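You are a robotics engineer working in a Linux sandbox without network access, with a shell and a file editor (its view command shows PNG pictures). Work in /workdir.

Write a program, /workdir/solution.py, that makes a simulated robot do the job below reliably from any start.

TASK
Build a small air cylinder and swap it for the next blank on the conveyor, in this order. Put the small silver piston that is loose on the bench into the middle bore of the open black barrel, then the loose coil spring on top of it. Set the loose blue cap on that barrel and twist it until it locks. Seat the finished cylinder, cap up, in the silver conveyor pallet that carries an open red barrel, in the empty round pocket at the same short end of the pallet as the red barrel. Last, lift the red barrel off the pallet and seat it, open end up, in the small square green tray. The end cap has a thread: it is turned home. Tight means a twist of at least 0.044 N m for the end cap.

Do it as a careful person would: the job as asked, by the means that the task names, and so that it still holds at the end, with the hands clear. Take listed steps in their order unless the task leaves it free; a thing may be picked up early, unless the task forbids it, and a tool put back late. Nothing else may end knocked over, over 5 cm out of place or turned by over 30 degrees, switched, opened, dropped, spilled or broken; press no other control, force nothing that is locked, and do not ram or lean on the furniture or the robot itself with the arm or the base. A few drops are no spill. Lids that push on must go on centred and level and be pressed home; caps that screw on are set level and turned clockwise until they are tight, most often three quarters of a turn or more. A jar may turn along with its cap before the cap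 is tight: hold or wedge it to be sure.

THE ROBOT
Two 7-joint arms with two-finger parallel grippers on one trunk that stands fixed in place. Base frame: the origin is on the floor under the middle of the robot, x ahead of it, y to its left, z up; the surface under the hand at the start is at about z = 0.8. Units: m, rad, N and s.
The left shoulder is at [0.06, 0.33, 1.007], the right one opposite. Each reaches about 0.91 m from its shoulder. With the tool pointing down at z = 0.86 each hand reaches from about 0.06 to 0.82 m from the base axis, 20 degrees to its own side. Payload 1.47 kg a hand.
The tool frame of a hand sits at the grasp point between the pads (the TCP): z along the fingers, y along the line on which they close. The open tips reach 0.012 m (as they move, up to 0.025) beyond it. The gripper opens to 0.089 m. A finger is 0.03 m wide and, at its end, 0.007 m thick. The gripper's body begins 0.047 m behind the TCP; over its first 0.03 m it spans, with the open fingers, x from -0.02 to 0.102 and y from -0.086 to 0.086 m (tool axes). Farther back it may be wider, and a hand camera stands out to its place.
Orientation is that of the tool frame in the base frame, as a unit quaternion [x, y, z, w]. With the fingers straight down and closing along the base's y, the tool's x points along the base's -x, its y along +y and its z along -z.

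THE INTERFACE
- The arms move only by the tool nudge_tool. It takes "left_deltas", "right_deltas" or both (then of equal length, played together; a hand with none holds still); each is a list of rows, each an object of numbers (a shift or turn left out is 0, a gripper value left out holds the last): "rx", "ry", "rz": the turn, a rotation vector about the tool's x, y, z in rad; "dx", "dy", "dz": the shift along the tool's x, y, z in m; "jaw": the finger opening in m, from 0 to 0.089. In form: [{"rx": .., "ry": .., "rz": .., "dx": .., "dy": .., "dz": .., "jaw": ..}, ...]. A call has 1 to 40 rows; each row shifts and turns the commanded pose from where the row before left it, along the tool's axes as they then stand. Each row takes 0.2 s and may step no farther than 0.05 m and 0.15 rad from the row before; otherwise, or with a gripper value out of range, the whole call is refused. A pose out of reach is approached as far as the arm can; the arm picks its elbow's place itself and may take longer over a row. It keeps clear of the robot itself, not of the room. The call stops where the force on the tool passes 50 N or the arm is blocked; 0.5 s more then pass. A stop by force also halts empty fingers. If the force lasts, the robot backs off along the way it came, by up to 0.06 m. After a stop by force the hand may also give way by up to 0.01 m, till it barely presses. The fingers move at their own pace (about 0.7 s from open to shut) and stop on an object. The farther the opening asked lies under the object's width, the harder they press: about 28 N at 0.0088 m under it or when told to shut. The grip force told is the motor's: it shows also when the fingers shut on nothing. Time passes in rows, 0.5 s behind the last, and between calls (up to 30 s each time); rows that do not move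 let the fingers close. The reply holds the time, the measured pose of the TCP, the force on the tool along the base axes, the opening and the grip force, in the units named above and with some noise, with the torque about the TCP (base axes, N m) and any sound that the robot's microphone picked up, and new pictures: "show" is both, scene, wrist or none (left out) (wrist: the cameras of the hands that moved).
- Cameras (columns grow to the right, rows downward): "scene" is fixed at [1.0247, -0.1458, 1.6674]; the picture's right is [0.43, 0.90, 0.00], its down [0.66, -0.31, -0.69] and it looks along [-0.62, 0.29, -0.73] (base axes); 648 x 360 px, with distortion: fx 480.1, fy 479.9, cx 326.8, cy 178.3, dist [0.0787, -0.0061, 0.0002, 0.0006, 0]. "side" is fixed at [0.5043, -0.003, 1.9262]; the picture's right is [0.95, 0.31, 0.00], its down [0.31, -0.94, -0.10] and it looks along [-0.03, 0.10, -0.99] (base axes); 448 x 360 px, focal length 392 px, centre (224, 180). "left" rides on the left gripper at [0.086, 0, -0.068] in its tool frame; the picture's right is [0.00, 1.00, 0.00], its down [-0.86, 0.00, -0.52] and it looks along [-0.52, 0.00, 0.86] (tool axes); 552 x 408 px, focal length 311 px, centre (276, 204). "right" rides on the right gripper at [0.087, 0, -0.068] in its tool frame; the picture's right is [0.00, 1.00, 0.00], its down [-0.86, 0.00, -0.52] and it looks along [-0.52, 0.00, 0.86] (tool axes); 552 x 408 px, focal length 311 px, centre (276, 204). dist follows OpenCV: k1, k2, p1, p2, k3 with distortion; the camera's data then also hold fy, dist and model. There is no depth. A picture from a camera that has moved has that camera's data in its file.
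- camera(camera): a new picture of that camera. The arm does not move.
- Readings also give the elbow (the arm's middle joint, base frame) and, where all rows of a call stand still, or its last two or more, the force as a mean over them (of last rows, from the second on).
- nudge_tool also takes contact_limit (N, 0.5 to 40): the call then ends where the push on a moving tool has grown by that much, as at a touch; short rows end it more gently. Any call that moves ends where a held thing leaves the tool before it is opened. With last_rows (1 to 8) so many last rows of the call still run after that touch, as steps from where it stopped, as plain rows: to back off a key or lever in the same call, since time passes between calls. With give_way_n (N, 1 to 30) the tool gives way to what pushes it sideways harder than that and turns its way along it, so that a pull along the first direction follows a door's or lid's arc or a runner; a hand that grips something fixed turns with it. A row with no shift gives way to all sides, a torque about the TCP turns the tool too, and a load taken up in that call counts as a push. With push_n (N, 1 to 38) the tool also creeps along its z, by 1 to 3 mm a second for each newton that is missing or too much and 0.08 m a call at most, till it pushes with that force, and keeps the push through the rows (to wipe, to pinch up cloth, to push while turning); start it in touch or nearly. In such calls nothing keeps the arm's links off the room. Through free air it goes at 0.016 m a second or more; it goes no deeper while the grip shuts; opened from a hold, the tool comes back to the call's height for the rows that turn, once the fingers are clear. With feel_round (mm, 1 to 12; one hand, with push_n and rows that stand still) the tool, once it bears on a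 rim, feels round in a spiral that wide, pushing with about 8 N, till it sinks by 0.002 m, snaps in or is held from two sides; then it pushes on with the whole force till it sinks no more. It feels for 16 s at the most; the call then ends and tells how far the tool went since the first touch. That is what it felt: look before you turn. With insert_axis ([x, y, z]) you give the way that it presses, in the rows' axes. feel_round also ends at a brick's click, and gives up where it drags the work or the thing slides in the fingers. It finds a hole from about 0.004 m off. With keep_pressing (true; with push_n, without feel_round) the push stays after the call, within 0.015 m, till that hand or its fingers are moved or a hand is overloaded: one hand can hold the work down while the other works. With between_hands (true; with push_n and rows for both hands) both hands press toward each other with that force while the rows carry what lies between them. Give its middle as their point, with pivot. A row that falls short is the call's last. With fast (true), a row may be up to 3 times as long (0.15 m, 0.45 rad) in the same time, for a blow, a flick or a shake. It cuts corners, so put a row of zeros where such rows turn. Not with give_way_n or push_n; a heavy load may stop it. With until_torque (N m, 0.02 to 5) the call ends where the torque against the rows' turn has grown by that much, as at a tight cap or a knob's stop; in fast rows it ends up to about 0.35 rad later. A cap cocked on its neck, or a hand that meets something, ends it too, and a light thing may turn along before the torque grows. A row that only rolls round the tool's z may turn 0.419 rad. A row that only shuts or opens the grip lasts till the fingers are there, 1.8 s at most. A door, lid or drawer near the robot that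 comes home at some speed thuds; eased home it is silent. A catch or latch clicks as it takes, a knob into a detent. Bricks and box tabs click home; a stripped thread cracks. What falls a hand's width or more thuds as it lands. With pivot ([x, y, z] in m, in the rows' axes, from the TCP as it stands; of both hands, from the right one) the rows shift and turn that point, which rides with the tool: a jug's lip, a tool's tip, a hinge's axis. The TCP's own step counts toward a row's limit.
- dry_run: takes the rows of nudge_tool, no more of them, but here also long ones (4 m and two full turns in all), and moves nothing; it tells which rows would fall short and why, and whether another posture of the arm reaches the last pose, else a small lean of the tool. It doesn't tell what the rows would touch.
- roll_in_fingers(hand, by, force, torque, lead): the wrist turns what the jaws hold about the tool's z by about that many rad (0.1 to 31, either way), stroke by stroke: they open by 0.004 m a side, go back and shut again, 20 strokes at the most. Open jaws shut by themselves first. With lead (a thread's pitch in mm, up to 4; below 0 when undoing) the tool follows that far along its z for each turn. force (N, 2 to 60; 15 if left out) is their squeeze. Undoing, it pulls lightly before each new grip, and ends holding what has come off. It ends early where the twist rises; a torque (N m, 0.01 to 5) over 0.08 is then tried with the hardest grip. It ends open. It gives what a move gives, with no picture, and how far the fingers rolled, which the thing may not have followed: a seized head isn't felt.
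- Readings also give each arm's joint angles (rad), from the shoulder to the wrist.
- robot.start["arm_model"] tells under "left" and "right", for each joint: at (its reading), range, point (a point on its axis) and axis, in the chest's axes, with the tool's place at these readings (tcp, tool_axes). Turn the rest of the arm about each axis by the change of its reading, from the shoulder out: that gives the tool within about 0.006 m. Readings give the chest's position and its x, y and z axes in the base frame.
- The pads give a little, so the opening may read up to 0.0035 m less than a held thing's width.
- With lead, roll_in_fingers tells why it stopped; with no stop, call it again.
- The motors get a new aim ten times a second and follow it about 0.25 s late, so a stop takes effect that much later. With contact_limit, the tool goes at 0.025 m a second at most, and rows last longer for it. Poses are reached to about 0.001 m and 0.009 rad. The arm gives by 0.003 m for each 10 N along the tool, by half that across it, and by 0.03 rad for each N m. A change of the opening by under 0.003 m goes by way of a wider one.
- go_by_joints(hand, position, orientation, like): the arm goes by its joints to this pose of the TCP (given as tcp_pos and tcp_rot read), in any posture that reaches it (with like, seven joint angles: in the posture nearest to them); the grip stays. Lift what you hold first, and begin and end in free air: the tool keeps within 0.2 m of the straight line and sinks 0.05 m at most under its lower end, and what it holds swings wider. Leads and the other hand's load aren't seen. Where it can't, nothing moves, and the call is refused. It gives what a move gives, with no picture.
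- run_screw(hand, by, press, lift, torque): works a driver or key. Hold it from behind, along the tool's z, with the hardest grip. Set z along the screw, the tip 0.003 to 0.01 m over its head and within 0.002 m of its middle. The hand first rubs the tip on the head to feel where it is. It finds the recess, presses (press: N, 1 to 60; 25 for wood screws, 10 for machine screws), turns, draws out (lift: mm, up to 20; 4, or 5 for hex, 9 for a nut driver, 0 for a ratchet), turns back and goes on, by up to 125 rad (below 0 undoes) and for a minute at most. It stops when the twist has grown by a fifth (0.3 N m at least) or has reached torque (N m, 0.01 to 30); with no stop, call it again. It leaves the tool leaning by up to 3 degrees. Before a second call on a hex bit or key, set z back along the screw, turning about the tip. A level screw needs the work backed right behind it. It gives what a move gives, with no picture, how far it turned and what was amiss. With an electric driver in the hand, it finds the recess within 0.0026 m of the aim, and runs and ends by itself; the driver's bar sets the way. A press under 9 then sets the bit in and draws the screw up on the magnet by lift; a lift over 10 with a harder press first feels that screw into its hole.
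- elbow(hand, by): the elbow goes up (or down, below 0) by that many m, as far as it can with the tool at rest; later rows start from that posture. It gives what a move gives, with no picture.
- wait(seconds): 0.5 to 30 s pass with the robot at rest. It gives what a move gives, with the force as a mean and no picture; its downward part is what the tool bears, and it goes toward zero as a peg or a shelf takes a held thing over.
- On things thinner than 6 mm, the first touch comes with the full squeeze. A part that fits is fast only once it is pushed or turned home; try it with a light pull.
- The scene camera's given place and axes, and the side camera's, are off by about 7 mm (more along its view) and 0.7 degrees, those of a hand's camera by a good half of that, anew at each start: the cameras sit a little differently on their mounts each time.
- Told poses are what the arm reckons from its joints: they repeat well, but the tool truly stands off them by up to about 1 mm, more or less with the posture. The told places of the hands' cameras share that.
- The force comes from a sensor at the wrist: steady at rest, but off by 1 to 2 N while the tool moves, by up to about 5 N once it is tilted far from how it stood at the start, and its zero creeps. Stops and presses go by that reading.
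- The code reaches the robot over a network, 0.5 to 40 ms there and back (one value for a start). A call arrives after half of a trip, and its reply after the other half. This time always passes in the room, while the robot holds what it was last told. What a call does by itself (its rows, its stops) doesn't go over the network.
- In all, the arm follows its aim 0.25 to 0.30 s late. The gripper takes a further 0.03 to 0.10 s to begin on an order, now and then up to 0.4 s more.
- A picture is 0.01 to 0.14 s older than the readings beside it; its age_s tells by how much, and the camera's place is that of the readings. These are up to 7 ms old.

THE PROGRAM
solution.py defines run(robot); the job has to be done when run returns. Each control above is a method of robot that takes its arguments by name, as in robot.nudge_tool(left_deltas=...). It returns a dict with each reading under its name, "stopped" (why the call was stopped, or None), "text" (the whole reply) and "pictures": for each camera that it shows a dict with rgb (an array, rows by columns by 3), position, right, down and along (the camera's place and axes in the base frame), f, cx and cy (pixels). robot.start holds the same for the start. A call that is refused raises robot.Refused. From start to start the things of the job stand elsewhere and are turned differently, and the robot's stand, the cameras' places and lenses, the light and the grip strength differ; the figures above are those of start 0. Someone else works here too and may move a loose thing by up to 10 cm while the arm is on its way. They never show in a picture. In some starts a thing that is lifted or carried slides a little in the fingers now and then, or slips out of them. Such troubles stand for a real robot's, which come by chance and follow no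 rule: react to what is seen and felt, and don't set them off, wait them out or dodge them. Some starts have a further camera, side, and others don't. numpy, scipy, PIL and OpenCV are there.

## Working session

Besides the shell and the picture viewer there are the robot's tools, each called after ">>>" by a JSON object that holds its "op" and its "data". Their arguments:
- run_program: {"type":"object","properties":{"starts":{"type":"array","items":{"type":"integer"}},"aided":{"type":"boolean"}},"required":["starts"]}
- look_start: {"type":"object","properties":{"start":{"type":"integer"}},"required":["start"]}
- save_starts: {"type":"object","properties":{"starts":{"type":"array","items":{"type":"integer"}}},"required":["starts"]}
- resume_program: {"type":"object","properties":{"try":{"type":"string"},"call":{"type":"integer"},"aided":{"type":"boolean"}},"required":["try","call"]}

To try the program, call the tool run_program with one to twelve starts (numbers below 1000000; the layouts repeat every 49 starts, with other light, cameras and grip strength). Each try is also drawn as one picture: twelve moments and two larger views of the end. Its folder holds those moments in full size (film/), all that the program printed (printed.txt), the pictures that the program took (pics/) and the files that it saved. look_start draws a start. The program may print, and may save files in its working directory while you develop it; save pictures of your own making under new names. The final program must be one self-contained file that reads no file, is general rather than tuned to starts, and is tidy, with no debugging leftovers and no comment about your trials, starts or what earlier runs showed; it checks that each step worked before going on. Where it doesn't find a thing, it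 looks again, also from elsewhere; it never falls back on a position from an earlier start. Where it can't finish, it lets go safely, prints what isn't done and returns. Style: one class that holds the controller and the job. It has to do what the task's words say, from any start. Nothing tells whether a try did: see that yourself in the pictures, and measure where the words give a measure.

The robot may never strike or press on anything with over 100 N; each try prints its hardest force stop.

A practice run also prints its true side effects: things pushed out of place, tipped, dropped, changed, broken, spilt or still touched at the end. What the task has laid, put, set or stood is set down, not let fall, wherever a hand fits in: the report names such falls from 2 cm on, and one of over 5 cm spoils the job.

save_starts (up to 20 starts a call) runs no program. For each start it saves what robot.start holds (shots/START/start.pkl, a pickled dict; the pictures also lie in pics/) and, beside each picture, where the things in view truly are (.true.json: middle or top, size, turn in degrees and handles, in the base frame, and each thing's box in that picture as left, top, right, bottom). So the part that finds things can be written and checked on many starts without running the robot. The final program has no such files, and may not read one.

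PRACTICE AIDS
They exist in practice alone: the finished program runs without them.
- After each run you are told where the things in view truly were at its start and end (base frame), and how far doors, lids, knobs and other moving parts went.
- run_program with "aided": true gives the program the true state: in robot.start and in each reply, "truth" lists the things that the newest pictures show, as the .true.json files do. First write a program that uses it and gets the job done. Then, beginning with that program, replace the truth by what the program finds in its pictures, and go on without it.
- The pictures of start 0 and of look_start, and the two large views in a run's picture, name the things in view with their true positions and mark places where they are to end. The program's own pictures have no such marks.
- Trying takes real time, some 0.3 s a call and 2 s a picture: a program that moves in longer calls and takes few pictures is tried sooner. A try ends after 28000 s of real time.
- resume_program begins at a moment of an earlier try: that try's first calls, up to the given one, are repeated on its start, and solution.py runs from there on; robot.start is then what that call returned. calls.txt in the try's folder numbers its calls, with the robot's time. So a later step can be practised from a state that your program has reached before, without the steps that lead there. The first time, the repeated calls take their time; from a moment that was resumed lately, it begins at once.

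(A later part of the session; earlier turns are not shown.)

```bash
cd /workdir; ls; ls dev runs; cat dev/main.py
```

```text
dev
pics
runs
shots
solution.py
start0
dev:
base.py
cal.py
cal2.py
dbg.py
e1.py
e2.py
e3.py
e4.py
e5.py
e6.py
e7.py
e8.py
f1.py
lib.py
logsheet.py
main.py
rings.py
sheet.py
t.py
tab.py
vis.py
x1.py
x2.py
zoom.py

runs:
004_start0
005_start0
005_start12
006_start0
007_start0
008_start0
009_start0
010_start0
010_start2
010_start3
011_start0
011_start2
011_start3
012_start1
012_start4
012_start6
013_start25
014_start1
015_start1
015_start25
016_start1
016_start25
017_start16
017_start2
"""Builds an air cylinder on the bench and swaps it for the blank on the conveyor pallet."""
from types import SimpleNamespace

import cv2
import numpy as np
from scipy.optimize import least_squares
from scipy.spatial.transform import Rotation

UP = np.array([0.0, 0.0, 1.0])
LEVEL = np.array([1.0, 1.0, 0.0])
BENCH = 0.8
STILL = {'dx': 0.0}
SIDE = {'left': 1, 'right': -1}
OPEN = 0.089


def part(name, like=None, **facts):
    """A thing's sizes in m, measured up from its base. A coloured thing is known by its silhouette from `foot`
    to `height`, a silver one by `rings` of (radius, height). It is gripped `depth` under its top and `forward`
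    of the fingers' middle. In the hand it is found by its `face`."""
    usual = vars(like) if like else dict(colour=None, rings=None, foot=0.0, forward=0.0, face=None, yaw=None)
    return SimpleNamespace(**{**usual, 'name': name, **facts})


PISTON = part('piston', width=0.008, height=0.022, depth=0.007, forward=0.007,
              rings=[(0.0079, 0.001), (0.0079, 0.004), (0.004, 0.013), (0.004, 0.022)],
              face=part('rod end', rings=[(0.0015, 0.0216)]))
SPRING = part('spring', width=0.0153, height=0.016, depth=0.006,
              rings=[(0.0071, z) for z in (0.001, 0.004, 0.008, 0.012, 0.015)],
              face=part('end coils', rings=[(0.0071, 0.0005), (0.0071, 0.015)]))
CAP = part('cap', colour='blue', width=0.04, foot=0.005, height=0.008, depth=0.0035)
BARREL = part('black barrel', colour='black', width=0.04, height=0.025)
CYLINDER = part('cylinder', BARREL, height=0.028, depth=0.014, face=part('lid', CAP, foot=0.025, height=0.028))
BLANK = part('red barrel', colour='red', width=0.04, height=0.025, depth=0.011)
TRAY = part('tray', colour='green', width=0.06, height=0.01, yaw=0.0)
POCKET = part('pocket', rings=[(0.021, 0.007)])


# Geometry

def turn(vector):
    return Rotation.from_rotvec(vector).as_matrix()


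def tip_reach(jaw):
    """How far the fingertips reach beyond the TCP at this opening."""
    return np.sqrt(0.055 ** 2 - (jaw / 2 - 0.009) ** 2) - 0.030


def arm_reach(z, tilt):
    """How far from its shoulder an arm can hold the TCP at this height, with the tool tilted outward."""
    wrist = z + 0.247 * np.cos(tilt) - 0.076 * np.sin(tilt) - 1.007
    return np.sqrt(0.635 ** 2 - wrist ** 2) + 0.247 * np.sin(tilt) + 0.076 * np.cos(tilt)


def flat_distance(a, b):
    return float(np.hypot(a[0] - b[0], a[1] - b[1]))


# Pictures

def mounted(view, mount):
    """The view with its camera shifted and turned on its mount."""
    view.origin = view.told_origin + view.told_axes @ mount[:3]
    view.axes = view.told_axes @ turn(mount[3:6])
    return view


def project(view, points):
    local = (points - view.origin) @ view.axes
    return view.centre + view.f * local[..., :2] / local[..., 2:]


def on_plane(view, pixels, z):
    rays = np.insert((pixels - view.centre) / view.f, 2, 1.0, axis=-1) @ view.axes.T
    return view.origin + rays * (z - view.origin[2]) / rays[..., 2:]


def sample(image, pixels):
    """The picture's values at a grid of pixels; NaN outside of it."""
    return cv2.remap(image, pixels.astype(np.float32), None, cv2.INTER_CUBIC, borderValue=np.nan)


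def channel(view, colour):
    """A grey picture in which things of this colour are bright."""
    r, g, b = np.moveaxis(view.rgb, 2, 0)
    return {'black': -r, 'blue': b - 1.3 * r, 'red': r - g, 'green': g - (r + b) / 2}[colour]


def from_above(view, image, centre, half, cell):
    """The picture laid on the level plane through `centre`; columns run along x, rows along y."""
    n = int(round(half / cell))
    corner = centre - [n * cell, n * cell, 0] - view.origin
    plane = np.column_stack([[cell, 0, 0], [0, cell, 0], corner])
    lens = np.array([[view.f, 0, view.centre[0]], [0, view.f, view.centre[1]], [0, 0, 1]])
    return cv2.warpPerspective(image, lens @ view.axes.T @ plane, (2 * n + 1,) * 2,
                               flags=cv2.INTER_LINEAR | cv2.WARP_INVERSE_MAP, borderValue=np.nan)


def ring_scores(view, rings, centre, half, cell):
    """For each place round `centre`, how well the picture's edges follow each (radius, height) ring."""
    pixel = np.linalg.norm(view.origin - centre) / view.f
    scores = []
    for radius, height in rings:
        n = int(np.ceil((radius + 2 * pixel) / cell))
        flat = from_above(view, view.shade, centre + height * UP, (round(half / cell) + n) * cell, cell)
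        slope = np.nan_to_num(cv2.Sobel(flat, -1, 1, 0) + 1j * cv2.Sobel(flat, -1, 0, 1)) * (pixel / cell / 8)
        edge = slope ** 2 / (np.abs(slope) ** 2 + 0.03 ** 2)
        y, x = np.mgrid[-n:n + 1, -n:n + 1] * cell
        weight = np.exp(-0.5 * ((np.hypot(x, y) - radius) / (0.6 * pixel)) ** 2)
        kernel = weight / weight.sum() * np.exp(2j * np.arctan2(y, x))
        score = cv2.filter2D(edge.real, -1, kernel.real) + cv2.filter2D(edge.imag, -1, kernel.imag)
        scores.append(score[n:-n, n:-n])
    return np.array(scores)


def best_place(score, centre, cell):
    row, column = np.unravel_index(score.argmax(), score.shape)
    return centre + np.array([column - len(score) // 2, row - len(score) // 2, 0]) * cell, float(score.max())


def fit_rings(views, thing, guess, half):
    cell = 0.0001 if half < 0.005 else 0.0002
    return best_place(np.mean([ring_scores(v, thing.rings, guess, half, cell) for v in views], (0, 1)), guess, cell)


def outline(eye, thing):
    """Points on an upright thing's silhouette as seen from `eye`, with tangents and outward normals."""
    radius = thing.width / 2
    angle = np.linspace(0, 2 * np.pi, 72, endpoint=False)
    along = np.zeros(72)
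    if thing.yaw is not None:
        angle = thing.yaw + np.repeat(np.arange(4), 18) * np.pi / 2
        along = np.tile(np.linspace(-0.85, 0.85, 18), 4) * radius
    outward = np.column_stack([np.cos(angle), np.sin(angle), 0 * angle])
    tangent = np.cross(UP, outward)
    heights = np.where(outward @ eye > radius, thing.foot, thing.height)
    points = radius * outward + along[:, None] * tangent + heights[:, None] * UP
    distance = np.hypot(*eye[:2])
    if distance > 1.2 * radius and thing.height - thing.foot > 0.02:
        angle = np.arctan2(eye[1], eye[0]) + np.repeat([-1, 1], 6) * np.arccos(radius / distance)
        sides = np.column_stack([np.cos(angle), np.sin(angle), 0 * angle])
        heights = np.tile(np.linspace(thing.foot, thing.height, 8)[1:-1], 2)
        points = np.vstack([points, radius * sides + heights[:, None] * UP])
        outward, tangent = np.vstack([outward, sides]), np.vstack([tangent, np.tile(UP, (12, 1))])
    return points, tangent, outward


def find_edges(view, thing, place, reach):
    """The silhouette's points and, for each, the strongest edge within `reach` pixels of where it should show."""
    points, tangent, outward = outline(view.origin - place, thing)
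    pixels = project(view, place + points)
    normal = (project(view, place + points + 1e-4 * tangent) - pixels) @ [[0, -1], [1, 0]]
    normal *= np.sign(np.sum((project(view, place + points + 1e-4 * outward) - pixels) * normal, 1))[:, None]
    normal /= np.linalg.norm(normal, axis=1, keepdims=True) + 1e-12
    steps = np.arange(-reach - 1, reach + 1.01, 0.125)
    profile = sample(channel(view, thing.colour), pixels[:, None] + steps[:, None] * normal[:, None])
    drop = np.nan_to_num(profile[:, :-16] - profile[:, 16:])
    found = pixels + steps[8:-8][drop.argmax(1), None] * normal
    clear = drop.max(1) > max(8.0, 0.25 * np.percentile(drop.max(1), 75))
    return SimpleNamespace(view=view, points=points[clear], pixels=found[clear], normal=normal[clear], count=len(points))


def edge_misses(edges, place, bias):
    return np.concatenate([np.sum((e.pixels - project(e.view, place + e.points)) * e.normal, 1) - bias for e in edges])


def fit_outline(views, thing, guess, half, free_height=False):
    """Fits a thing's place to its silhouettes; also tells the share of the outline that agrees."""
    place, bias, share = np.array(guess, float), 0.0, 0.0
    for reach in (max(3.0, half * views[0].f / np.linalg.norm(views[0].origin - guess)), 3, 2):
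        edges = [find_edges(v, thing, place, reach) for v in views]
        if sum(len(e.points) for e in edges) < 12:
            return place, 0.0

        def misses(x):
            return np.r_[edge_misses(edges, place + x[:3] / 1000, x[3]), x[2] * (0.02 if free_height else 1e3), x[3] * 2]
        fit = least_squares(misses, [0, 0, 0, bias], loss='cauchy', f_scale=reach / 4)
        place, bias = place + fit.x[:3] / 1000, fit.x[3]
        share = np.sum(np.abs(fit.fun[:-2]) < 1.0) / sum(e.count for e in edges)
    return place, float(share)


def fit(views, thing, guess, half):
    """A thing's place within about `half` of a guess, and how well it fits there, from 0 to 1."""
    return (fit_rings if thing.rings else fit_outline)(views, thing, guess, half)


def fit_mount(views, thing, guess):
    """Fits the camera's offset on its mount together with the place of a round thing seen in all views."""
    x = np.zeros(9)
    spread = np.array([4, 4, 4, 7, 7, 7]) / 2
    for reach in (16, 6, 3, 2):
        edges = [find_edges(mounted(v, x[:6] / 1000), thing, guess + np.r_[x[6:8], 0] / 1000, reach) for v in views]

        def misses(y):
            for view in views:
                mounted(view, y[:6] / 1000)
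            return np.r_[edge_misses(edges, guess + np.r_[y[6:8], 0] / 1000, y[8]), y[:6] / spread]
        result = least_squares(misses, x, loss='cauchy', f_scale=reach / 4)
        x = result.x
    share = np.sum(np.abs(result.fun[:-6]) < 1.2) / sum(e.count for e in edges)
    return x[:6] / 1000, guess + np.r_[x[6:8], 0] / 1000, float(share)


class CylinderJob:
    """Drives the two arms through the job, looking before and after each step."""

    def __init__(self, robot):
        self.robot = robot
        self.reading = dict(robot.start)
        self.hand = None
        self.goal = {hand: self.pose(hand) for hand in SIDE}
        self.mount = {}
        self.places = {}
        self.held = None

    def note(self, *a):
        pass

    # Moving

    def pose(self, hand=None):
        hand = hand or self.hand
        return (np.array(self.reading[hand + '_tcp_pos'], float),
                Rotation.from_quat(self.reading[hand + '_tcp_rot']).as_matrix())

    def shoulder(self, hand=None):
        return np.array([0.06, 0.33 * SIDE[hand or self.hand], 1.007])

    def bearing(self, place):
        x, y, _ = place - self.shoulder()
        return np.arctan2(y, x)

    def facing(self, place, swing, tilt=0.0):
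        """Fingers-down tool axes with the camera `swing` degrees round from the shoulder's side of a place."""
        heading = self.bearing(place) + SIDE[self.hand] * np.radians(swing)
        return turn(heading * UP) @ turn([0, tilt, 0]) @ np.diag([-1.0, 1.0, -1.0])

    def heading(self, place, axes, wrist=0.0):
        """The heading of tool axes, unwrapped to lie near the one that this angle of the last joint gives."""
        near = self.bearing(place) + np.pi + SIDE[self.hand] * wrist
        return near + (np.arctan2(-axes[0, 1], axes[1, 1]) - near + np.pi) % (2 * np.pi) - np.pi

    def nudge(self, rows, **options):
        """Plays rows; tells whether they were stopped early."""
        reply = self.robot.nudge_tool(**{self.hand + '_deltas': rows}, **options)
        self.reading.update(reply)
        short = 'out of reach' in reply['text']
        if reply['stopped'] or short or 'push_n' in options:
            self.goal[self.hand] = self.pose()
        if self.held and not self.holds(self.held.thing):
            name, self.held = self.held.thing.name, None
            raise RuntimeError(f'the {name} slipped out of the fingers')
        if short:
            raise RuntimeError('a pose is out of reach')
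        return bool(reply['stopped'])

    def holds(self, thing):
        opening, force = self.reading[self.hand + '_opening'], self.reading[self.hand + '_grasp_force']
        return -0.004 < opening - thing.width < 0.002 and force > 4

    def move(self, place, axes=None, jaw=None, step=0.04, rest=0, **options):
        """Moves the TCP along a straight line; tells whether it was stopped on the way."""
        start, first = self.goal[self.hand]
        wrist = self.reading[self.hand + '_joint angles'][6]
        swing = 0.0 if axes is None else self.heading(place, axes) - self.heading(start, first, wrist)
        axes = first if axes is None else axes
        lean = Rotation.from_matrix(first.T @ turn(-swing * UP) @ axes).as_rotvec()
        count = int(max(np.linalg.norm(place - start) / step, (abs(swing) + np.linalg.norm(lean)) / 0.14)) + 1
        path = [turn(swing * s * UP) @ first @ turn(lean * s) for s in np.linspace(0, 1, count + 1)]
        rows = []
        for before, after in zip(path, path[1:]):
            values = np.r_[before.T @ (place - start) / count, Rotation.from_matrix(before.T @ after).as_rotvec()]
            rows.append(dict(zip(('dx', 'dy', 'dz', 'rx', 'ry', 'rz'), values.tolist())))
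        if jaw is not None:
            rows[0]['jaw'] = float(jaw)
        rows += [STILL] * rest
        self.goal[self.hand] = (np.array(place, float), axes)
        return any(self.nudge(rows[i:i + 40], **options) for i in range(0, len(rows), 40))

    def go(self, place, axes=None, jaw=None):
        """Moves through free air and comes to rest; takes up any offset that a touch left in the commanded pose."""
        for _ in range(2):
            if self.move(place, axes, jaw, step=0.025 if self.held else 0.04, rest=2):
                raise RuntimeError('the hand was stopped on its way')
            axes = self.goal[self.hand][1]
            at, now = self.pose()
            if np.linalg.norm(at - place) < 0.0014 and Rotation.from_matrix(now.T @ axes).magnitude() < 0.012:
                return
            self.goal[self.hand] = (at, now)

    def set_jaw(self, jaw):
        self.nudge([{'jaw': float(jaw)}] + [STILL] * 3)

    def rise(self, z):
        place = self.goal[self.hand][0]
        if place[2] < z - 0.0005:
            self.move(np.r_[place[:2], z], step=0.015 if place[2] > z - 0.08 else 0.03)

    def travel(self, place, axes, jaw=None):
        """Goes to a pose over whatever lies between: the parts on the bench, or the conveyor."""
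        start = self.goal[self.hand][0]
        hang = max(0.025, -(self.goal[self.hand][1] @ self.held.point)[2]) if self.held else 0.025
        if max(start[2], place[2]) > BENCH + 0.18 and flat_distance(start, place) > 0.12:
            height = max(min(start[2], place[2]), BENCH + 0.225 + hang)
            self.rise(height)
            if place[2] < height:
                self.move(np.r_[place[:2], height], axes, jaw, step=0.025 if self.held else 0.04)
        else:
            self.rise(min(place[2], BENCH + 0.05 + hang))
        self.go(place, axes, jaw)

    def lower(self, distance, force):
        """Goes straight down till something is touched; tells whether it was."""
        return self.move(self.goal[self.hand][0] - distance * UP, step=0.001, contact_limit=force)

    def park(self):
        """Takes the hand up and out to its own side."""
        self.rise(1.07)
        place = self.shoulder() + [0.27, 0.23 * SIDE[self.hand], 0.2]
        self.move(place, self.facing(place, 120), OPEN)

    def use(self, hand):
        """Makes this the working hand, with the other one parked."""
        if hand != self.hand:
            self.hand = 'left' if hand == 'right' else 'right'
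            self.park()
            self.hand = hand

    def hand_for(self, *places):
        """The hand that reaches all these places best, and the tilt of the tool that it needs."""
        far = {hand: max(flat_distance(p, self.shoulder(hand)) for p in places) for hand in SIDE}
        for tilt in (0.0, 0.54, 0.75):
            able = [hand for hand in SIDE
                    if all(flat_distance(p, self.shoulder(hand)) < arm_reach(p[2] + 0.1, tilt) - 0.03 for p in places)]
            if able:
                return (self.hand if self.hand in able else min(able, key=far.get)), tilt
        raise RuntimeError('no hand reaches that far')

    # Looking

    def look(self, tag=''):
        return self.view(self.robot.camera(camera=self.hand)['pictures'][self.hand], self.hand)

    def view(self, picture, hand):
        rgb = picture['rgb'].astype(np.float32)
        axes = np.column_stack([picture['right'], picture['down'], picture['along']])
        view = SimpleNamespace(rgb=rgb, shade=cv2.GaussianBlur(np.log(rgb.mean(2) + 20), (0, 0), 0.6),
                               f=picture['f'], centre=np.array([picture['cx'], picture['cy']]) - 0.5,
                               told_origin=np.array(picture['position'], float),
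                               told_axes=Rotation.from_matrix(axes).as_matrix())
        return mounted(view, self.mount.get(hand, np.zeros(6)))

    def look_at(self, place, axes, height, steep=False, aside=0.0, tag=''):
        """Takes a picture with the TCP `height` over a place; a steep one has the camera nearly over it."""
        tilt = np.arcsin(axes[2, 0])
        spot = place + height * UP + aside * axes[:, 1]
        if steep:
            ahead, camera = np.cross(axes[:, 1], UP), axes @ [0.087, 0, -0.068]
            spot -= ahead * (ahead @ camera + (height + camera[2]) * np.tan(max(0.25 - tilt, -0.15)))
        out = (spot - self.shoulder()) * LEVEL
        spot += out * (np.clip(np.linalg.norm(out), 0.24, arm_reach(spot[2], tilt)) / np.linalg.norm(out) - 1)
        self.travel(spot, axes, None if self.held else OPEN)
        return self.look(tag)

    def calibrate(self, thing):
        """Finds how this hand's camera sits on its mount, from views all round a thing on the bench."""
        if self.hand in self.mount:
            return
        place = self.find(thing)
        poses = [(50, 0.19, False, -0.04), (50, 0.09, False, 0.0), (110, 0.10, True, 0.0),
                 (170, 0.09, False, 0.0), (170, 0.19, True, 0.04)]
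        views = [self.look_at(place, self.facing(place, swing), *pose, tag='cal') for swing, *pose in poses]
        mount, place, share = fit_mount(views, thing, place)
        self.note('mount', mount * 1000, place, share)
        if share < 0.6:
            del self.places[thing.name]
            raise RuntimeError(f'the {thing.name} was not seen alike from all sides')
        self.mount[self.hand], self.places[thing.name] = mount, place

    def locate(self, thing, tilt=0.0, swing=None):
        """Takes a close look at a thing and returns where its base is."""
        for _ in range(3):
            place = self.find(thing)
            axes = self.facing(place, swing or (180 if tilt else 70), tilt)
            height = 0.055 + (-(axes @ self.held.point)[2] if self.held else 0.025 + 0.03 * tilt) + 0.02 * (thing.colour == 'green')
            views = [self.look_at(place, axes, height, steep=True, tag=thing.name)]
            if thing.rings:
                views += [self.look_at(place, self.facing(place, s), height, tag=thing.name) for s in (150, 70)]
            if thing is BLANK:
                views += [self.look_at(place, axes, height, tag=thing.name)]
                found, score = fit_outline(views, thing, place, 0.006, True)
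            else:
                found, score = fit(views, thing, place, 0.006)
            self.note('located', thing.name, found, (found - place) * 1000, score)
            if score > (0.25 if thing.rings else 0.55):
                self.places[thing.name] = found
                return found
            del self.places[thing.name]
        raise RuntimeError(f'the {thing.name} is not to be seen from close by')

    # Handling

    def grasp(self, thing, place, axes):
        """Grips a thing that stands at a place."""
        tips = np.array([thing.forward - 0.012 * axes[2, 0], 0, tip_reach(thing.width)])
        grip = place + (thing.height - thing.depth) * UP - axes @ tips
        self.travel(grip + 0.045 * UP, axes, thing.width + 0.01 if thing is not CAP else 0.022)
        if thing is CAP:
            self.go(grip + 0.009 * UP)
            if not self.lower(0.009, 2):
                raise RuntimeError('the cap is not under the fingers')
            top = self.pose()[0][2] - tip_reach(0.022)
            self.note('cap top', top)
            if abs(top - place[2] - thing.height) > 0.003:
                raise RuntimeError('the cap does not lie flat')
            grip, place = (p + (top - place[2] - thing.height) * UP for p in (grip, place))
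            self.go(grip + 0.008 * UP, axes)
            self.set_jaw(thing.width + 0.01)
        else:
            self.go(grip + (thing.depth + 0.008) * UP)
        if self.move(grip, step=0.003, rest=1, contact_limit=3):
            raise RuntimeError(f'the fingers met something on the way to the {thing.name}')
        self.set_jaw(max(thing.width - 0.011, 0.001))
        self.state('grip')
        if not self.holds(thing):
            raise RuntimeError(f'the {thing.name} is not between the fingers')
        at, now = self.pose()
        self.held = SimpleNamespace(thing=thing, point=now.T @ (place - at) * [1, 0, 1], origin=place, axes=axes)
        self.note('point', now.T @ (place - at) * 1000)

    def held_base(self):
        at, now = self.pose()
        return at + now @ self.held.point

    def align(self, target, place, height, axes, offset):
        """Brings the held thing's base to `height` over a target, by what the camera sees of both. The arm's
        places come in steps of about a millimetre, so the last of the miss is taken out by leaning the tool."""
        thing = self.held.thing
        self.go(place + height * UP + offset - axes @ self.held.point, axes)
        for tries_left in range(4, -1, -1):
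            view = self.look('hover')
            at, now = self.pose()
            base, score = fit([view], thing.face or thing, self.held_base(), 0.003)
            self.note('   in hand', (now.T @ (base - self.held_base()))[:2] * 1000, score)
            if target.colour:
                seen, share = fit([view], target, place, 0.002)
                self.note('   target', (seen - place)[:2] * 1000, share)
                if share < 0.15:
                    del self.places[target.name]
                    raise RuntimeError(f'the {target.name} is no longer there')
                place = self.places[target.name] = seen
            miss = (place + offset - base) * LEVEL
            self.note('   miss', (now.T @ miss)[:2] * 1000)
            if np.linalg.norm(miss) < 0.0003 or not tries_left:
                return place
            goal, goal_axes = self.goal[self.hand]
            leaned = turn(np.cross(miss, UP) / (at - base)[2]) @ goal_axes
            if Rotation.from_matrix(leaned @ axes.T).magnitude() < 0.025:
                self.move(goal, leaned, rest=2)
            else:
                self.move(goal + miss + (goal_axes - axes) @ self.held.point * LEVEL, axes, rest=2)

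    def insert(self, target, place, rim, floor, trials, force):
        """Lowers the held thing past a target's `rim` toward its `floor`, trying each (tool axes, offset along
        the tool's x) in turn; tells whether it went in."""
        for axes, shift in trials:
            place = self.align(target, place, rim + 0.0025, axes, shift * np.cross(UP, axes[:, 1]))
            self.lower(self.held_base()[2] - place[2] - floor, force)
            height = self.held_base()[2] - place[2]
            self.note('PECK', self.held.thing.name, shift * 1000, 'height', height * 1000)
            if height < rim - min(0.003, (rim - floor) / 2.6):
                return True
            self.rise(self.goal[self.hand][0][2] + 0.003)
        return False

    def release(self):
        thing, self.held = self.held.thing, None
        self.set_jaw(thing.width + 0.008)

    # The job

    def load(self, thing):
        """Puts the piston or the spring into the barrel's bore."""
        self.use(self.hand_for(self.find(thing), self.find(BARREL))[0])
        self.calibrate(BARREL)
        place = self.locate(thing)
        del self.places[thing.name]
        self.grasp(thing, place, self.facing(place, 70))
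        barrel = self.locate(BARREL)
        axes = self.facing(barrel, 70)
        floor = BARREL.height + 0.0015 - thing.height + thing.depth
        trials = [(axes, shift) for shift in (0, -0.0004, 0.0004, 0, -0.0008, 0.0008, 0)]
        self.insert(BARREL, barrel, 0.023, floor, trials, 4 if thing is PISTON else 3)
        self.release()
        self.look_at(barrel, axes, 0.08, tag='check')
        self.look_at(barrel, axes, 0.08, steep=True, tag='check')

    def set_cap(self):
        self.use(self.hand_for(self.find(CAP), self.find(BARREL))[0])
        self.calibrate(BARREL)
        place = self.locate(CAP)
        del self.places[CAP.name]
        self.grasp(CAP, place, self.facing(place, 70))
        lift = self.held.origin[2] - BENCH
        barrel = self.locate(BARREL)
        trials = [(self.facing(barrel, swing), 0.0) for swing in (*range(70, 190, 15), *range(182, 70, -15))]
        if not self.insert(BARREL, barrel, 0.0235 + lift, 0.019 + lift, trials, 2.5):
            raise RuntimeError('the cap found no way into the barrel')
        self.release()

    def tighten(self):
        barrel = self.locate(CYLINDER)
        first = 100 if self.hand == 'right' else 170
        top = barrel + (CYLINDER.height + tip_reach(0.022)) * UP
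        self.travel(top + 0.04 * UP, self.facing(barrel, first), 0.022)
        self.go(top + 0.006 * UP)
        self.lower(0.009, 2)
        self.note('top', (self.pose()[0] - top) * 1000)
        for rows in (34, 12):
            before = self.pose()[1]
            tight = self.nudge([STILL] * 6 + [{'rz': 0.035}] * rows, push_n=20, until_torque=0.09)
            self.note('turned', np.degrees(Rotation.from_matrix(before.T @ self.pose()[1]).magnitude()), tight)
        self.rise(top[2] + 0.01)

    def survey_pallet(self, tilt):
        blank = self.locate(BLANK, tilt)
        axes = self.facing(blank, 180 if tilt else 70, tilt)
        view = self.look_at(blank, axes, 0.14, steep=True, tag='pallet')
        pocket = self.find(POCKET) * LEVEL + blank[2] * UP
        views = [self.look_at(pocket, self.facing(pocket, 180 if tilt else 70, tilt), 0.085, steep=s, tag='pocket') for s in (False, True)]
        found, score = fit(views, POCKET, pocket, 0.006)
        self.note('pocket', found, (found - pocket) * 1000, score)
        return found

    def seat_cylinder(self):
        hand, tilt = self.hand_for(self.find(CYLINDER), self.find(BLANK) + [0, 0, 0])
        self.use(hand)
        self.calibrate(CYLINDER)
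        pocket = self.survey_pallet(tilt)
        place = self.locate(CYLINDER, tilt)
        self.grasp(CYLINDER, place, self.facing(place, 180 if tilt else 70, tilt))
        axes = self.facing(pocket, 180 if tilt else 70, tilt)
        self.travel(pocket + 0.04 * UP - axes @ self.held.point, axes)
        self.insert(POCKET, pocket, 0.007, -0.002, [(axes, s) for s in (0, 0.001, -0.001, 0.002, -0.002)], 4)
        self.release()
        self.look_at(pocket, axes, 0.085, steep=True, tag='check')

    def seat_blank(self):
        hand, tilt = self.hand_for(self.find(TRAY), self.find(BLANK))
        self.use(hand)
        place = self.locate(BLANK, tilt)
        self.grasp(BLANK, place, self.facing(place, 180 if tilt else 70, tilt))
        tray = self.locate(TRAY, tilt)
        axes = self.facing(tray, 180 if tilt else 70, tilt)
        self.insert(TRAY, tray, 0.010, 0.002, [(axes, s) for s in (0, 0.001, -0.001, 0.002, -0.002)], 4)
        self.release()
        self.look_at(tray, axes, 0.085, steep=True, tag='check')

    def run(self):
        steps = [('piston', lambda: self.load(PISTON)), ('spring', lambda: self.load(SPRING)), ('cap', self.set_cap),
                 ('tighten', self.tighten), ('cylinder', self.seat_cylinder), ('blank', self.seat_blank)]
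        for name, step in steps:
            for attempt in range(3):
                self.note('STEP', name)
                try:
                    step()
                    break
                except RuntimeError as trouble:
                    self.note('TROUBLE', trouble)
                    self.state('')
                    if self.held:
                        return
                    self.rise(self.goal[self.hand][0][2] + 0.04)
            else:
                return
        self.park()
```

```bash
cd /workdir; cat dev/dbg.py; echo ------; cat dev/lib.py; echo ------; cat dev/f1.py; echo ------; cat dev/t.py
```

```text
import pickle
np.set_printoptions(precision=4, suppress=True, linewidth=200)
TRUE = {'piston': 'small piston', 'spring': 'coil spring', 'cap': 'end cap', 'black barrel': 'narrow-bore barrel',
        'cylinder': 'narrow-bore barrel', 'red barrel': 'wide-bore barrel', 'tray': 'green sample tray', 'pocket': 'pallet 07 front left pocket'}


class Dbg(CylinderJob):
    def __init__(self, robot):
        self.out = open('say.txt', 'w'); self.log = []; self.truth = {}; self.calls = 0
        super().__init__(robot)
        self.learn(robot.start)

    def learn(self, r):
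        for t in r.get('truth', []) or []:
            self.truth[(t['name'], 'top' in t)] = t

    def note(self, *a):
        print('%6.1f' % self.reading['time_s'], *[np.round(x, 4) if isinstance(x, (float, np.ndarray)) else x for x in a], file=self.out, flush=True)

    def state(self, tag):
        r, h = self.reading, self.hand
        self.note(tag, h, r[h + '_tcp_pos'], 'F', r[h + '_ft_force'], 'jaw', r[h + '_opening'], r[h + '_grasp_force'], (r['stopped'] or '')[:110])

    def nudge(self, rows, **o):
        self.calls += 1
        s = super().nudge(rows, **o)
        self.learn(self.reading)
        extra = [l for l in self.reading['text'].split('\n') if l and not l.startswith(('left', 'right', 'time', 'chest', 'stopped'))]
        if (s and 'changed by as much' not in self.reading['stopped']) or extra:
            self.state('STOP' if s else 'msg')
            if extra: self.note('   ', extra)
        return s

    def look(self, tag=''):
        self.calls += 1
        r = self.robot.camera(camera=self.hand); self.learn(r)
        pic = r['pictures'][self.hand]
        self.log.append(dict(tag=tag, hand=self.hand, pic=pic, truth=dict(self.truth), mount=self.mount.get(self.hand), pose=self.pose(), held=self.held and (self.held.thing.name, self.held.point),
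                             jaw=self.reading[self.hand + '_opening']))
        t = self.held and self.truth.get((TRUE[self.held.thing.name], False))
        if t:
            at, now = self.pose()
            t = (now.T @ (np.array(t['centre']) - self.held_base() - self.held.thing.height / 2 * UP) * 1000).round(1), t['tilt']
        self.note('look', len(self.log) - 1, tag, 'call', self.calls, *(('slid', *t) if t else ()))
        return self.view(pic, self.hand)

    def T(self, name):
        t = self.truth.get((TRUE[name], False))
        if t is None:
            return np.r_[self.truth[(TRUE[name], True)]['top'][:2], BENCH]
        return np.r_[t['centre'][:2], BENCH]

    def tell(self, *names):
        for n in names:
            t = self.truth.get((TRUE[n], False))
            if t: self.note('   TRUE', n, t['centre'], t['yaw'], t['tilt'])

    def save(self):
        pickle.dump(self.log, open('log.pkl', 'wb'))


class Aided(Dbg):
    def find(self, thing):
        if thing.name not in self.places:
            if self.hand and thing.name not in ('pocket', 'red barrel') and TRUE[thing.name] in [k[0] for k in self.truth]:
                p = self.T(thing.name)
                if flat_distance(p, self.shoulder()) < 0.75:
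                    self.look_at(p, self.facing(p, 70), 0.22, tag='survey')
            elif TRUE[thing.name] not in [k[0] for k in self.truth]:
                self.look_at(self.T('black barrel'), self.facing(self.T('black barrel'), 70), 0.3, tag='survey')
            t = self.truth.get((TRUE[thing.name], False)) or self.truth[(TRUE[thing.name], True)]
            self.places[thing.name] = self.T(thing.name) + (0.165 * UP if thing.name in ('pocket', 'red barrel') and (t.get('centre') or t['top'])[2] > 0.9 else 0)
            if thing is TRAY: TRAY.yaw = np.radians(t['yaw'])
        return self.places[thing.name]


def run(robot):
    j = (Aided if 'AID' in globals() else Dbg)(robot)
    try:
        j.run()
    except Exception:
        import traceback; j.note(traceback.format_exc())
    finally:
        j.save()
------
import pickle,sys,glob,json,warnings
exec(open('/workdir/dev/main.py').read())
np.set_printoptions(precision=2,suppress=True,linewidth=200)
def V(e,mount=None):
    j=CylinderJob.__new__(CylinderJob); m=e.get('mount') if mount is None else mount
    j.mount={} if m is None else {'h':m}
    return j.view(e['pic'],'h')
def load(run): return pickle.load(open(f'/workdir/runs/{run}/log.pkl','rb'))
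def tru(e,name):
    t=e['truth'].get((name,False)); return None if t is None else np.array(t['centre'])
def grid(ims,n,out='/workdir/pics/z.png'):
    ims=[i if i.ndim==3 else cv2.cvtColor(i.astype(np.uint8),cv2.COLOR_GRAY2BGR) for i in ims]
    while len(ims)%n: ims.append(ims[0]*0)
    cv2.imwrite(out,np.vstack([np.hstack(ims[i:i+n]) for i in range(0,len(ims),n)]).astype(np.uint8))
def crop(v,P,w=40,gamma=0.7,size=320,text='',marks=()):
    u=project(v,P); k=size/(2*w)
    M=np.array([[k,0,size/2-k*u[0]],[0,k,size/2-k*u[1]]])
    im=cv2.warpAffine(((v.rgb[:,:,::-1]/255.)**gamma*255).astype(np.uint8),M,(size,size),flags=cv2.INTER_CUBIC)
    for Q in marks:
        for q in project(v,Q): cv2.circle(im,tuple(int(round(x)) for x in M@np.r_[q,1]),0,(0,0,255),-1)
    cv2.putText(im,text,(3,15),0,0.5,(0,255,255),1); return im
def circ(c,r,z,n=40):
    a=np.linspace(0,2*np.pi,n,endpoint=False); return c+np.c_[r*np.cos(a),r*np.sin(a),0*a+z]
------
exec(open('/workdir/dev/lib.py').read())
def coloured(view, colour):
    r, g, b = np.moveaxis(cv2.GaussianBlur(view.rgb, (0, 0), 1.0) + 6, 2, 0)
    black = np.maximum(g, b) < 0.33 * np.percentile(g, 85)
    return {'black': black, 'blue': (b > 1.7 * r) & (b > 1.3 * g), 'red': r > 1.5 * np.maximum(g, b), 'green': g > 1.15 * np.maximum(r, b)}[colour]

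def corners(view):
    c = np.abs(cv2.cornerMinEigenVal(view.shade, 5))
    return c / (c + 0.022 ** 2 + 6 * np.percentile(c, 15))

def ring_mean(image, inner, outer, cell):
    n = int(outer / cell) + 1
    r = np.hypot(*np.mgrid[-n:n + 1, -n:n + 1]) * cell
    kernel = ((r >= inner) & (r <= outer)).astype(np.float32)
    return cv2.filter2D(image, -1, kernel / kernel.sum())

def peaks(score, centre, cell, least, apart):
    score = np.nan_to_num(score); out=[]
    for _ in range(8):
        place, best = best_place(score, centre, cell)
        if best < least: break
        out.append((best, place))
        row, column = np.unravel_index(score.argmax(), score.shape)
        cv2.circle(score, (int(column), int(row)), int(apart / cell), 0, -1)
    return out

MID=np.array([0.45,0.1,0.8])
def colour_spots(view, thing, z=BENCH):
    cell=0.002; R=thing.width/2
    centre=np.r_[MID[:2],z]
    flat = from_above(view, coloured(view, thing.colour).astype(np.float32), centre + (thing.foot + thing.height) / 2 * UP, 0.7, cell)
    score = ring_mean(np.nan_to_num(flat), 0.35*R, 0.9 * R, cell) - ring_mean(np.nan_to_num(flat,nan=0.5), 1.5 * R, 2.2 * R, cell)
    busy = from_above(view, corners(view), centre, 0.7, cell)
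    score *= 1 - ring_mean(np.nan_to_num(busy, nan=0.3), 1.7 * R, 1.7 * R + 0.03, cell)
    return peaks(score, centre, cell, 0.4, 2*R)

def start_views(s):
    d=pickle.load(open(f'/workdir/shots/{s}/start.pkl','rb'))
    T={}
    for f in glob.glob(f'/workdir/shots/{s}/pics/*.true.json'):
        for t in json.load(open(f))['things']: T[t['name']]=t
    out={}
    for c,p in d['pictures'].items():
        p=dict(p)
        if p.get('dist') is not None:
            K=np.array([[p['f'],0,p['cx']],[0,p.get('fy',p['f']),p['cy']],[0,0,1]]); p['rgb']=cv2.undistort(p['rgb'],K,np.array(p['dist']))
        out[c]=V({'pic':p})
    return out,{k:np.array(t.get('centre') or t['top']) for k,t in T.items()}
def silver_spots(view):
    cell=0.001; centre=MID*1
    busy = from_above(view, corners(view), centre+0.008*UP, 0.55, cell)
    inner=ring_mean(np.nan_to_num(busy), 0, 0.008, cell); outer=ring_mean(np.nan_to_num(busy,nan=0.3), 0.018, 0.03, cell)
    out=[]
    for sc,p in peaks(inner*(1-outer)**2, centre, cell, 0.3, 0.02):
        a,sa=fit_rings([view],PISTON,p,0.006); b,sb=fit_rings([view],SPRING,p,0.006)
        out.append((sc,sa,sb,p))
    return out
------
exec(open('/workdir/dev/lib.py').read())
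TR={'piston': 'small piston', 'spring': 'coil spring'}
for run in ('014_start1','015_start1','015_start25','016_start1','016_start25','017_start2','017_start16'):
    L=load(run)
    for tag in TR:
        E=[e for e in L if e['tag']==tag][:3]
        if len(E)<3: continue
        g=np.r_[tru(E[0],TR[tag])[:2],0.8]; vs=[V(e) for e in E]
        out=[]
        for th in (PISTON,SPRING):
            p,s=fit(vs,th,g,0.006); per=np.array([ring_scores(v,th.rings,p,0.0002,0.0002)[:,1,1] for v in vs]).mean(0)
            out.append(f"{th.name} {s:.2f} {per} steep {fit(vs[:1],th,g,0.006)[1]:.2f}")
        p,s=fit(vs,part('x',rings=[(0.004,0.022),(0.0015,0.0225)]),g,0.006)
        print(run,tag,' | '.join(out),'| rod %.2f'%s)
    for i,e in enumerate(L):
        if e['tag'] in('check','black barrel') and tru(e,'narrow-bore barrel') is not None and tru(e,'narrow-bore barrel')[2]<0.85:
            v=V(e); P,s=fit([v],BARREL,np.r_[tru(e,'narrow-bore barrel')[:2],0.8],0.004)
            if np.linalg.norm((v.origin-P)[:2])>0.06: continue
            inn=[tru(e,n) is not None and flat_distance(tru(e,n),P)<0.003 and tru(e,n)[2]<0.82 for n in TR.values()]
            g=v.rgb.mean(2)
            def ring(r,z): return sample(g,project(v,circ(P,r,z))[None])[0]
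            print('     ',i,e['tag'],inn,'rod %.2f'%fit([v],part('x',rings=[(0.004,0.0245),(0.0015,0.025)]),P,0.001)[1],'coil %.2f'%fit([v],part('x',rings=[(0.0071,0.023)]),P,0.0015)[1],
                  'bright: rod %.0f coil %.0f sleeve %.0f rim %.0f bench %.0f'%(np.median(ring(0.0025,0.0245)),np.median(np.max([ring(r,0.023) for r in (0.0063,0.0071,0.0079)],0)),np.median(ring(0.0105,0.023)),np.median(ring(0.019,0.025)),np.median(ring(0.03,0))))
```

```bash
cd /workdir; sed -i "s/'014_start1',//" dev/t.py; python dev/t.py 2>&1 | head -120
```

```text
015_start1 piston piston 0.35 [0.38 0.46 0.17 0.38] steep 0.20 | spring 0.27 [0.27 0.33 0.37 0.24 0.11] steep 0.17 | rod 0.42
015_start1 spring piston 0.32 [0.43 0.46 0.18 0.21] steep 0.31 | spring 0.46 [0.46 0.41 0.44 0.46 0.52] steep 0.44 | rod 0.20
      20 check [np.True_, False] rod 0.65 coil 0.48 bright: rod 142 coil 31 sleeve 24 rim 23 bench 146
      36 check [np.True_, False] rod 0.40 coil 0.47 bright: rod 143 coil 38 sleeve 26 rim 27 bench nan
015_start25 piston piston 0.33 [0.34 0.44 0.15 0.4 ] steep 0.32 | spring 0.31 [0.31 0.33 0.42 0.32 0.16] steep 0.27 | rod 0.54
015_start25 spring piston 0.34 [0.43 0.52 0.18 0.21] steep 0.34 | spring 0.52 [0.5  0.45 0.51 0.58 0.57] steep 0.55 | rod 0.15
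      20 check [np.True_, False] rod 0.53 coil 0.57 bright: rod 163 coil 39 sleeve 30 rim 30 bench nan
      37 check [np.True_, False] rod 0.44 coil 0.59 bright: rod 173 coil 51 sleeve 32 rim nan bench nan
016_start1 piston piston 0.34 [0.4  0.47 0.16 0.32] steep 0.16 | spring 0.28 [0.28 0.31 0.32 0.27 0.22] steep 0.18 | rod 0.39
016_start1 spring piston 0.30 [0.4  0.4  0.23 0.16] steep 0.28 | spring 0.45 [0.36 0.37 0.47 0.47 0.56] steep 0.46 | rod 0.16
      19 check [np.True_, False] rod 0.65 coil 0.48 bright: rod 145 coil 36 sleeve 25 rim 24 bench 148
      34 check [np.True_, False] rod 0.59 coil 0.50 bright: rod 156 coil 42 sleeve 28 rim 27 bench 161
016_start25 piston piston 0.37 [0.43 0.45 0.19 0.4 ] steep 0.36 | spring 0.31 [0.31 0.33 0.39 0.34 0.16] steep 0.29 | rod 0.47
016_start25 spring piston 0.31 [0.41 0.5  0.11 0.21] steep 0.32 | spring 0.49 [0.41 0.45 0.47 0.55 0.55] steep 0.43 | rod 0.15
      19 check [np.True_, False] rod 0.52 coil 0.53 bright: rod 158 coil 40 sleeve 29 rim 28 bench nan
      34 check [np.True_, np.True_] rod 0.54 coil 0.84 bright: rod 162 coil 169 sleeve 30 rim 29 bench nan
017_start2 piston piston 0.31 [0.31 0.47 0.13 0.33] steep 0.41 | spring 0.26 [0.25 0.36 0.34 0.18 0.15] steep 0.41 | rod 0.43
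017_start2 spring piston 0.30 [0.48 0.44 0.18 0.11] steep 0.43 | spring 0.42 [0.38 0.46 0.43 0.46 0.38] steep 0.58 | rod 0.15
      8 black barrel [False, False] rod 0.16 coil 0.38 bright: rod 7 coil 4 sleeve 22 rim 21 bench 151
      15 check [np.True_, False] rod 0.43 coil 0.46 bright: rod 140 coil 29 sleeve 23 rim 21 bench 145
      20 black barrel [np.True_, False] rod 0.57 coil 0.43 bright: rod 133 coil 30 sleeve 22 rim 21 bench 145
      25 check [np.True_, np.True_] rod 0.53 coil 0.78 bright: rod 144 coil 127 sleeve 24 rim 23 bench 149
      28 black barrel [np.True_, np.True_] rod 0.41 coil 0.77 bright: rod 147 coil 105 sleeve 25 rim 23 bench 158
017_start16 piston piston 0.28 [0.29 0.43 0.1  0.31] steep 0.35 | spring 0.24 [0.31 0.26 0.37 0.21 0.08] steep 0.36 | rod 0.47
017_start16 spring piston 0.29 [0.44 0.48 0.14 0.11] steep 0.37 | spring 0.44 [0.49 0.38 0.44 0.46 0.43] steep 0.56 | rod 0.16
      8 black barrel [False, False] rod 0.19 coil 0.45 bright: rod 5 coil 3 sleeve 23 rim 20 bench 146
      17 check [np.True_, False] rod 0.69 coil 0.48 bright: rod 129 coil 30 sleeve 23 rim 22 bench 144
      22 black barrel [np.True_, False] rod 0.58 coil 0.53 bright: rod 115 coil 28 sleeve 20 rim 19 bench 138
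      31 check [np.True_, np.True_] rod 0.64 coil 0.85 bright: rod 121 coil 96 sleeve 21 rim 19 bench 137
      34 black barrel [np.True_, np.True_] rod 0.53 coil 0.84 bright: rod 97 coil 67 sleeve 15 rim 13 bench 121
```

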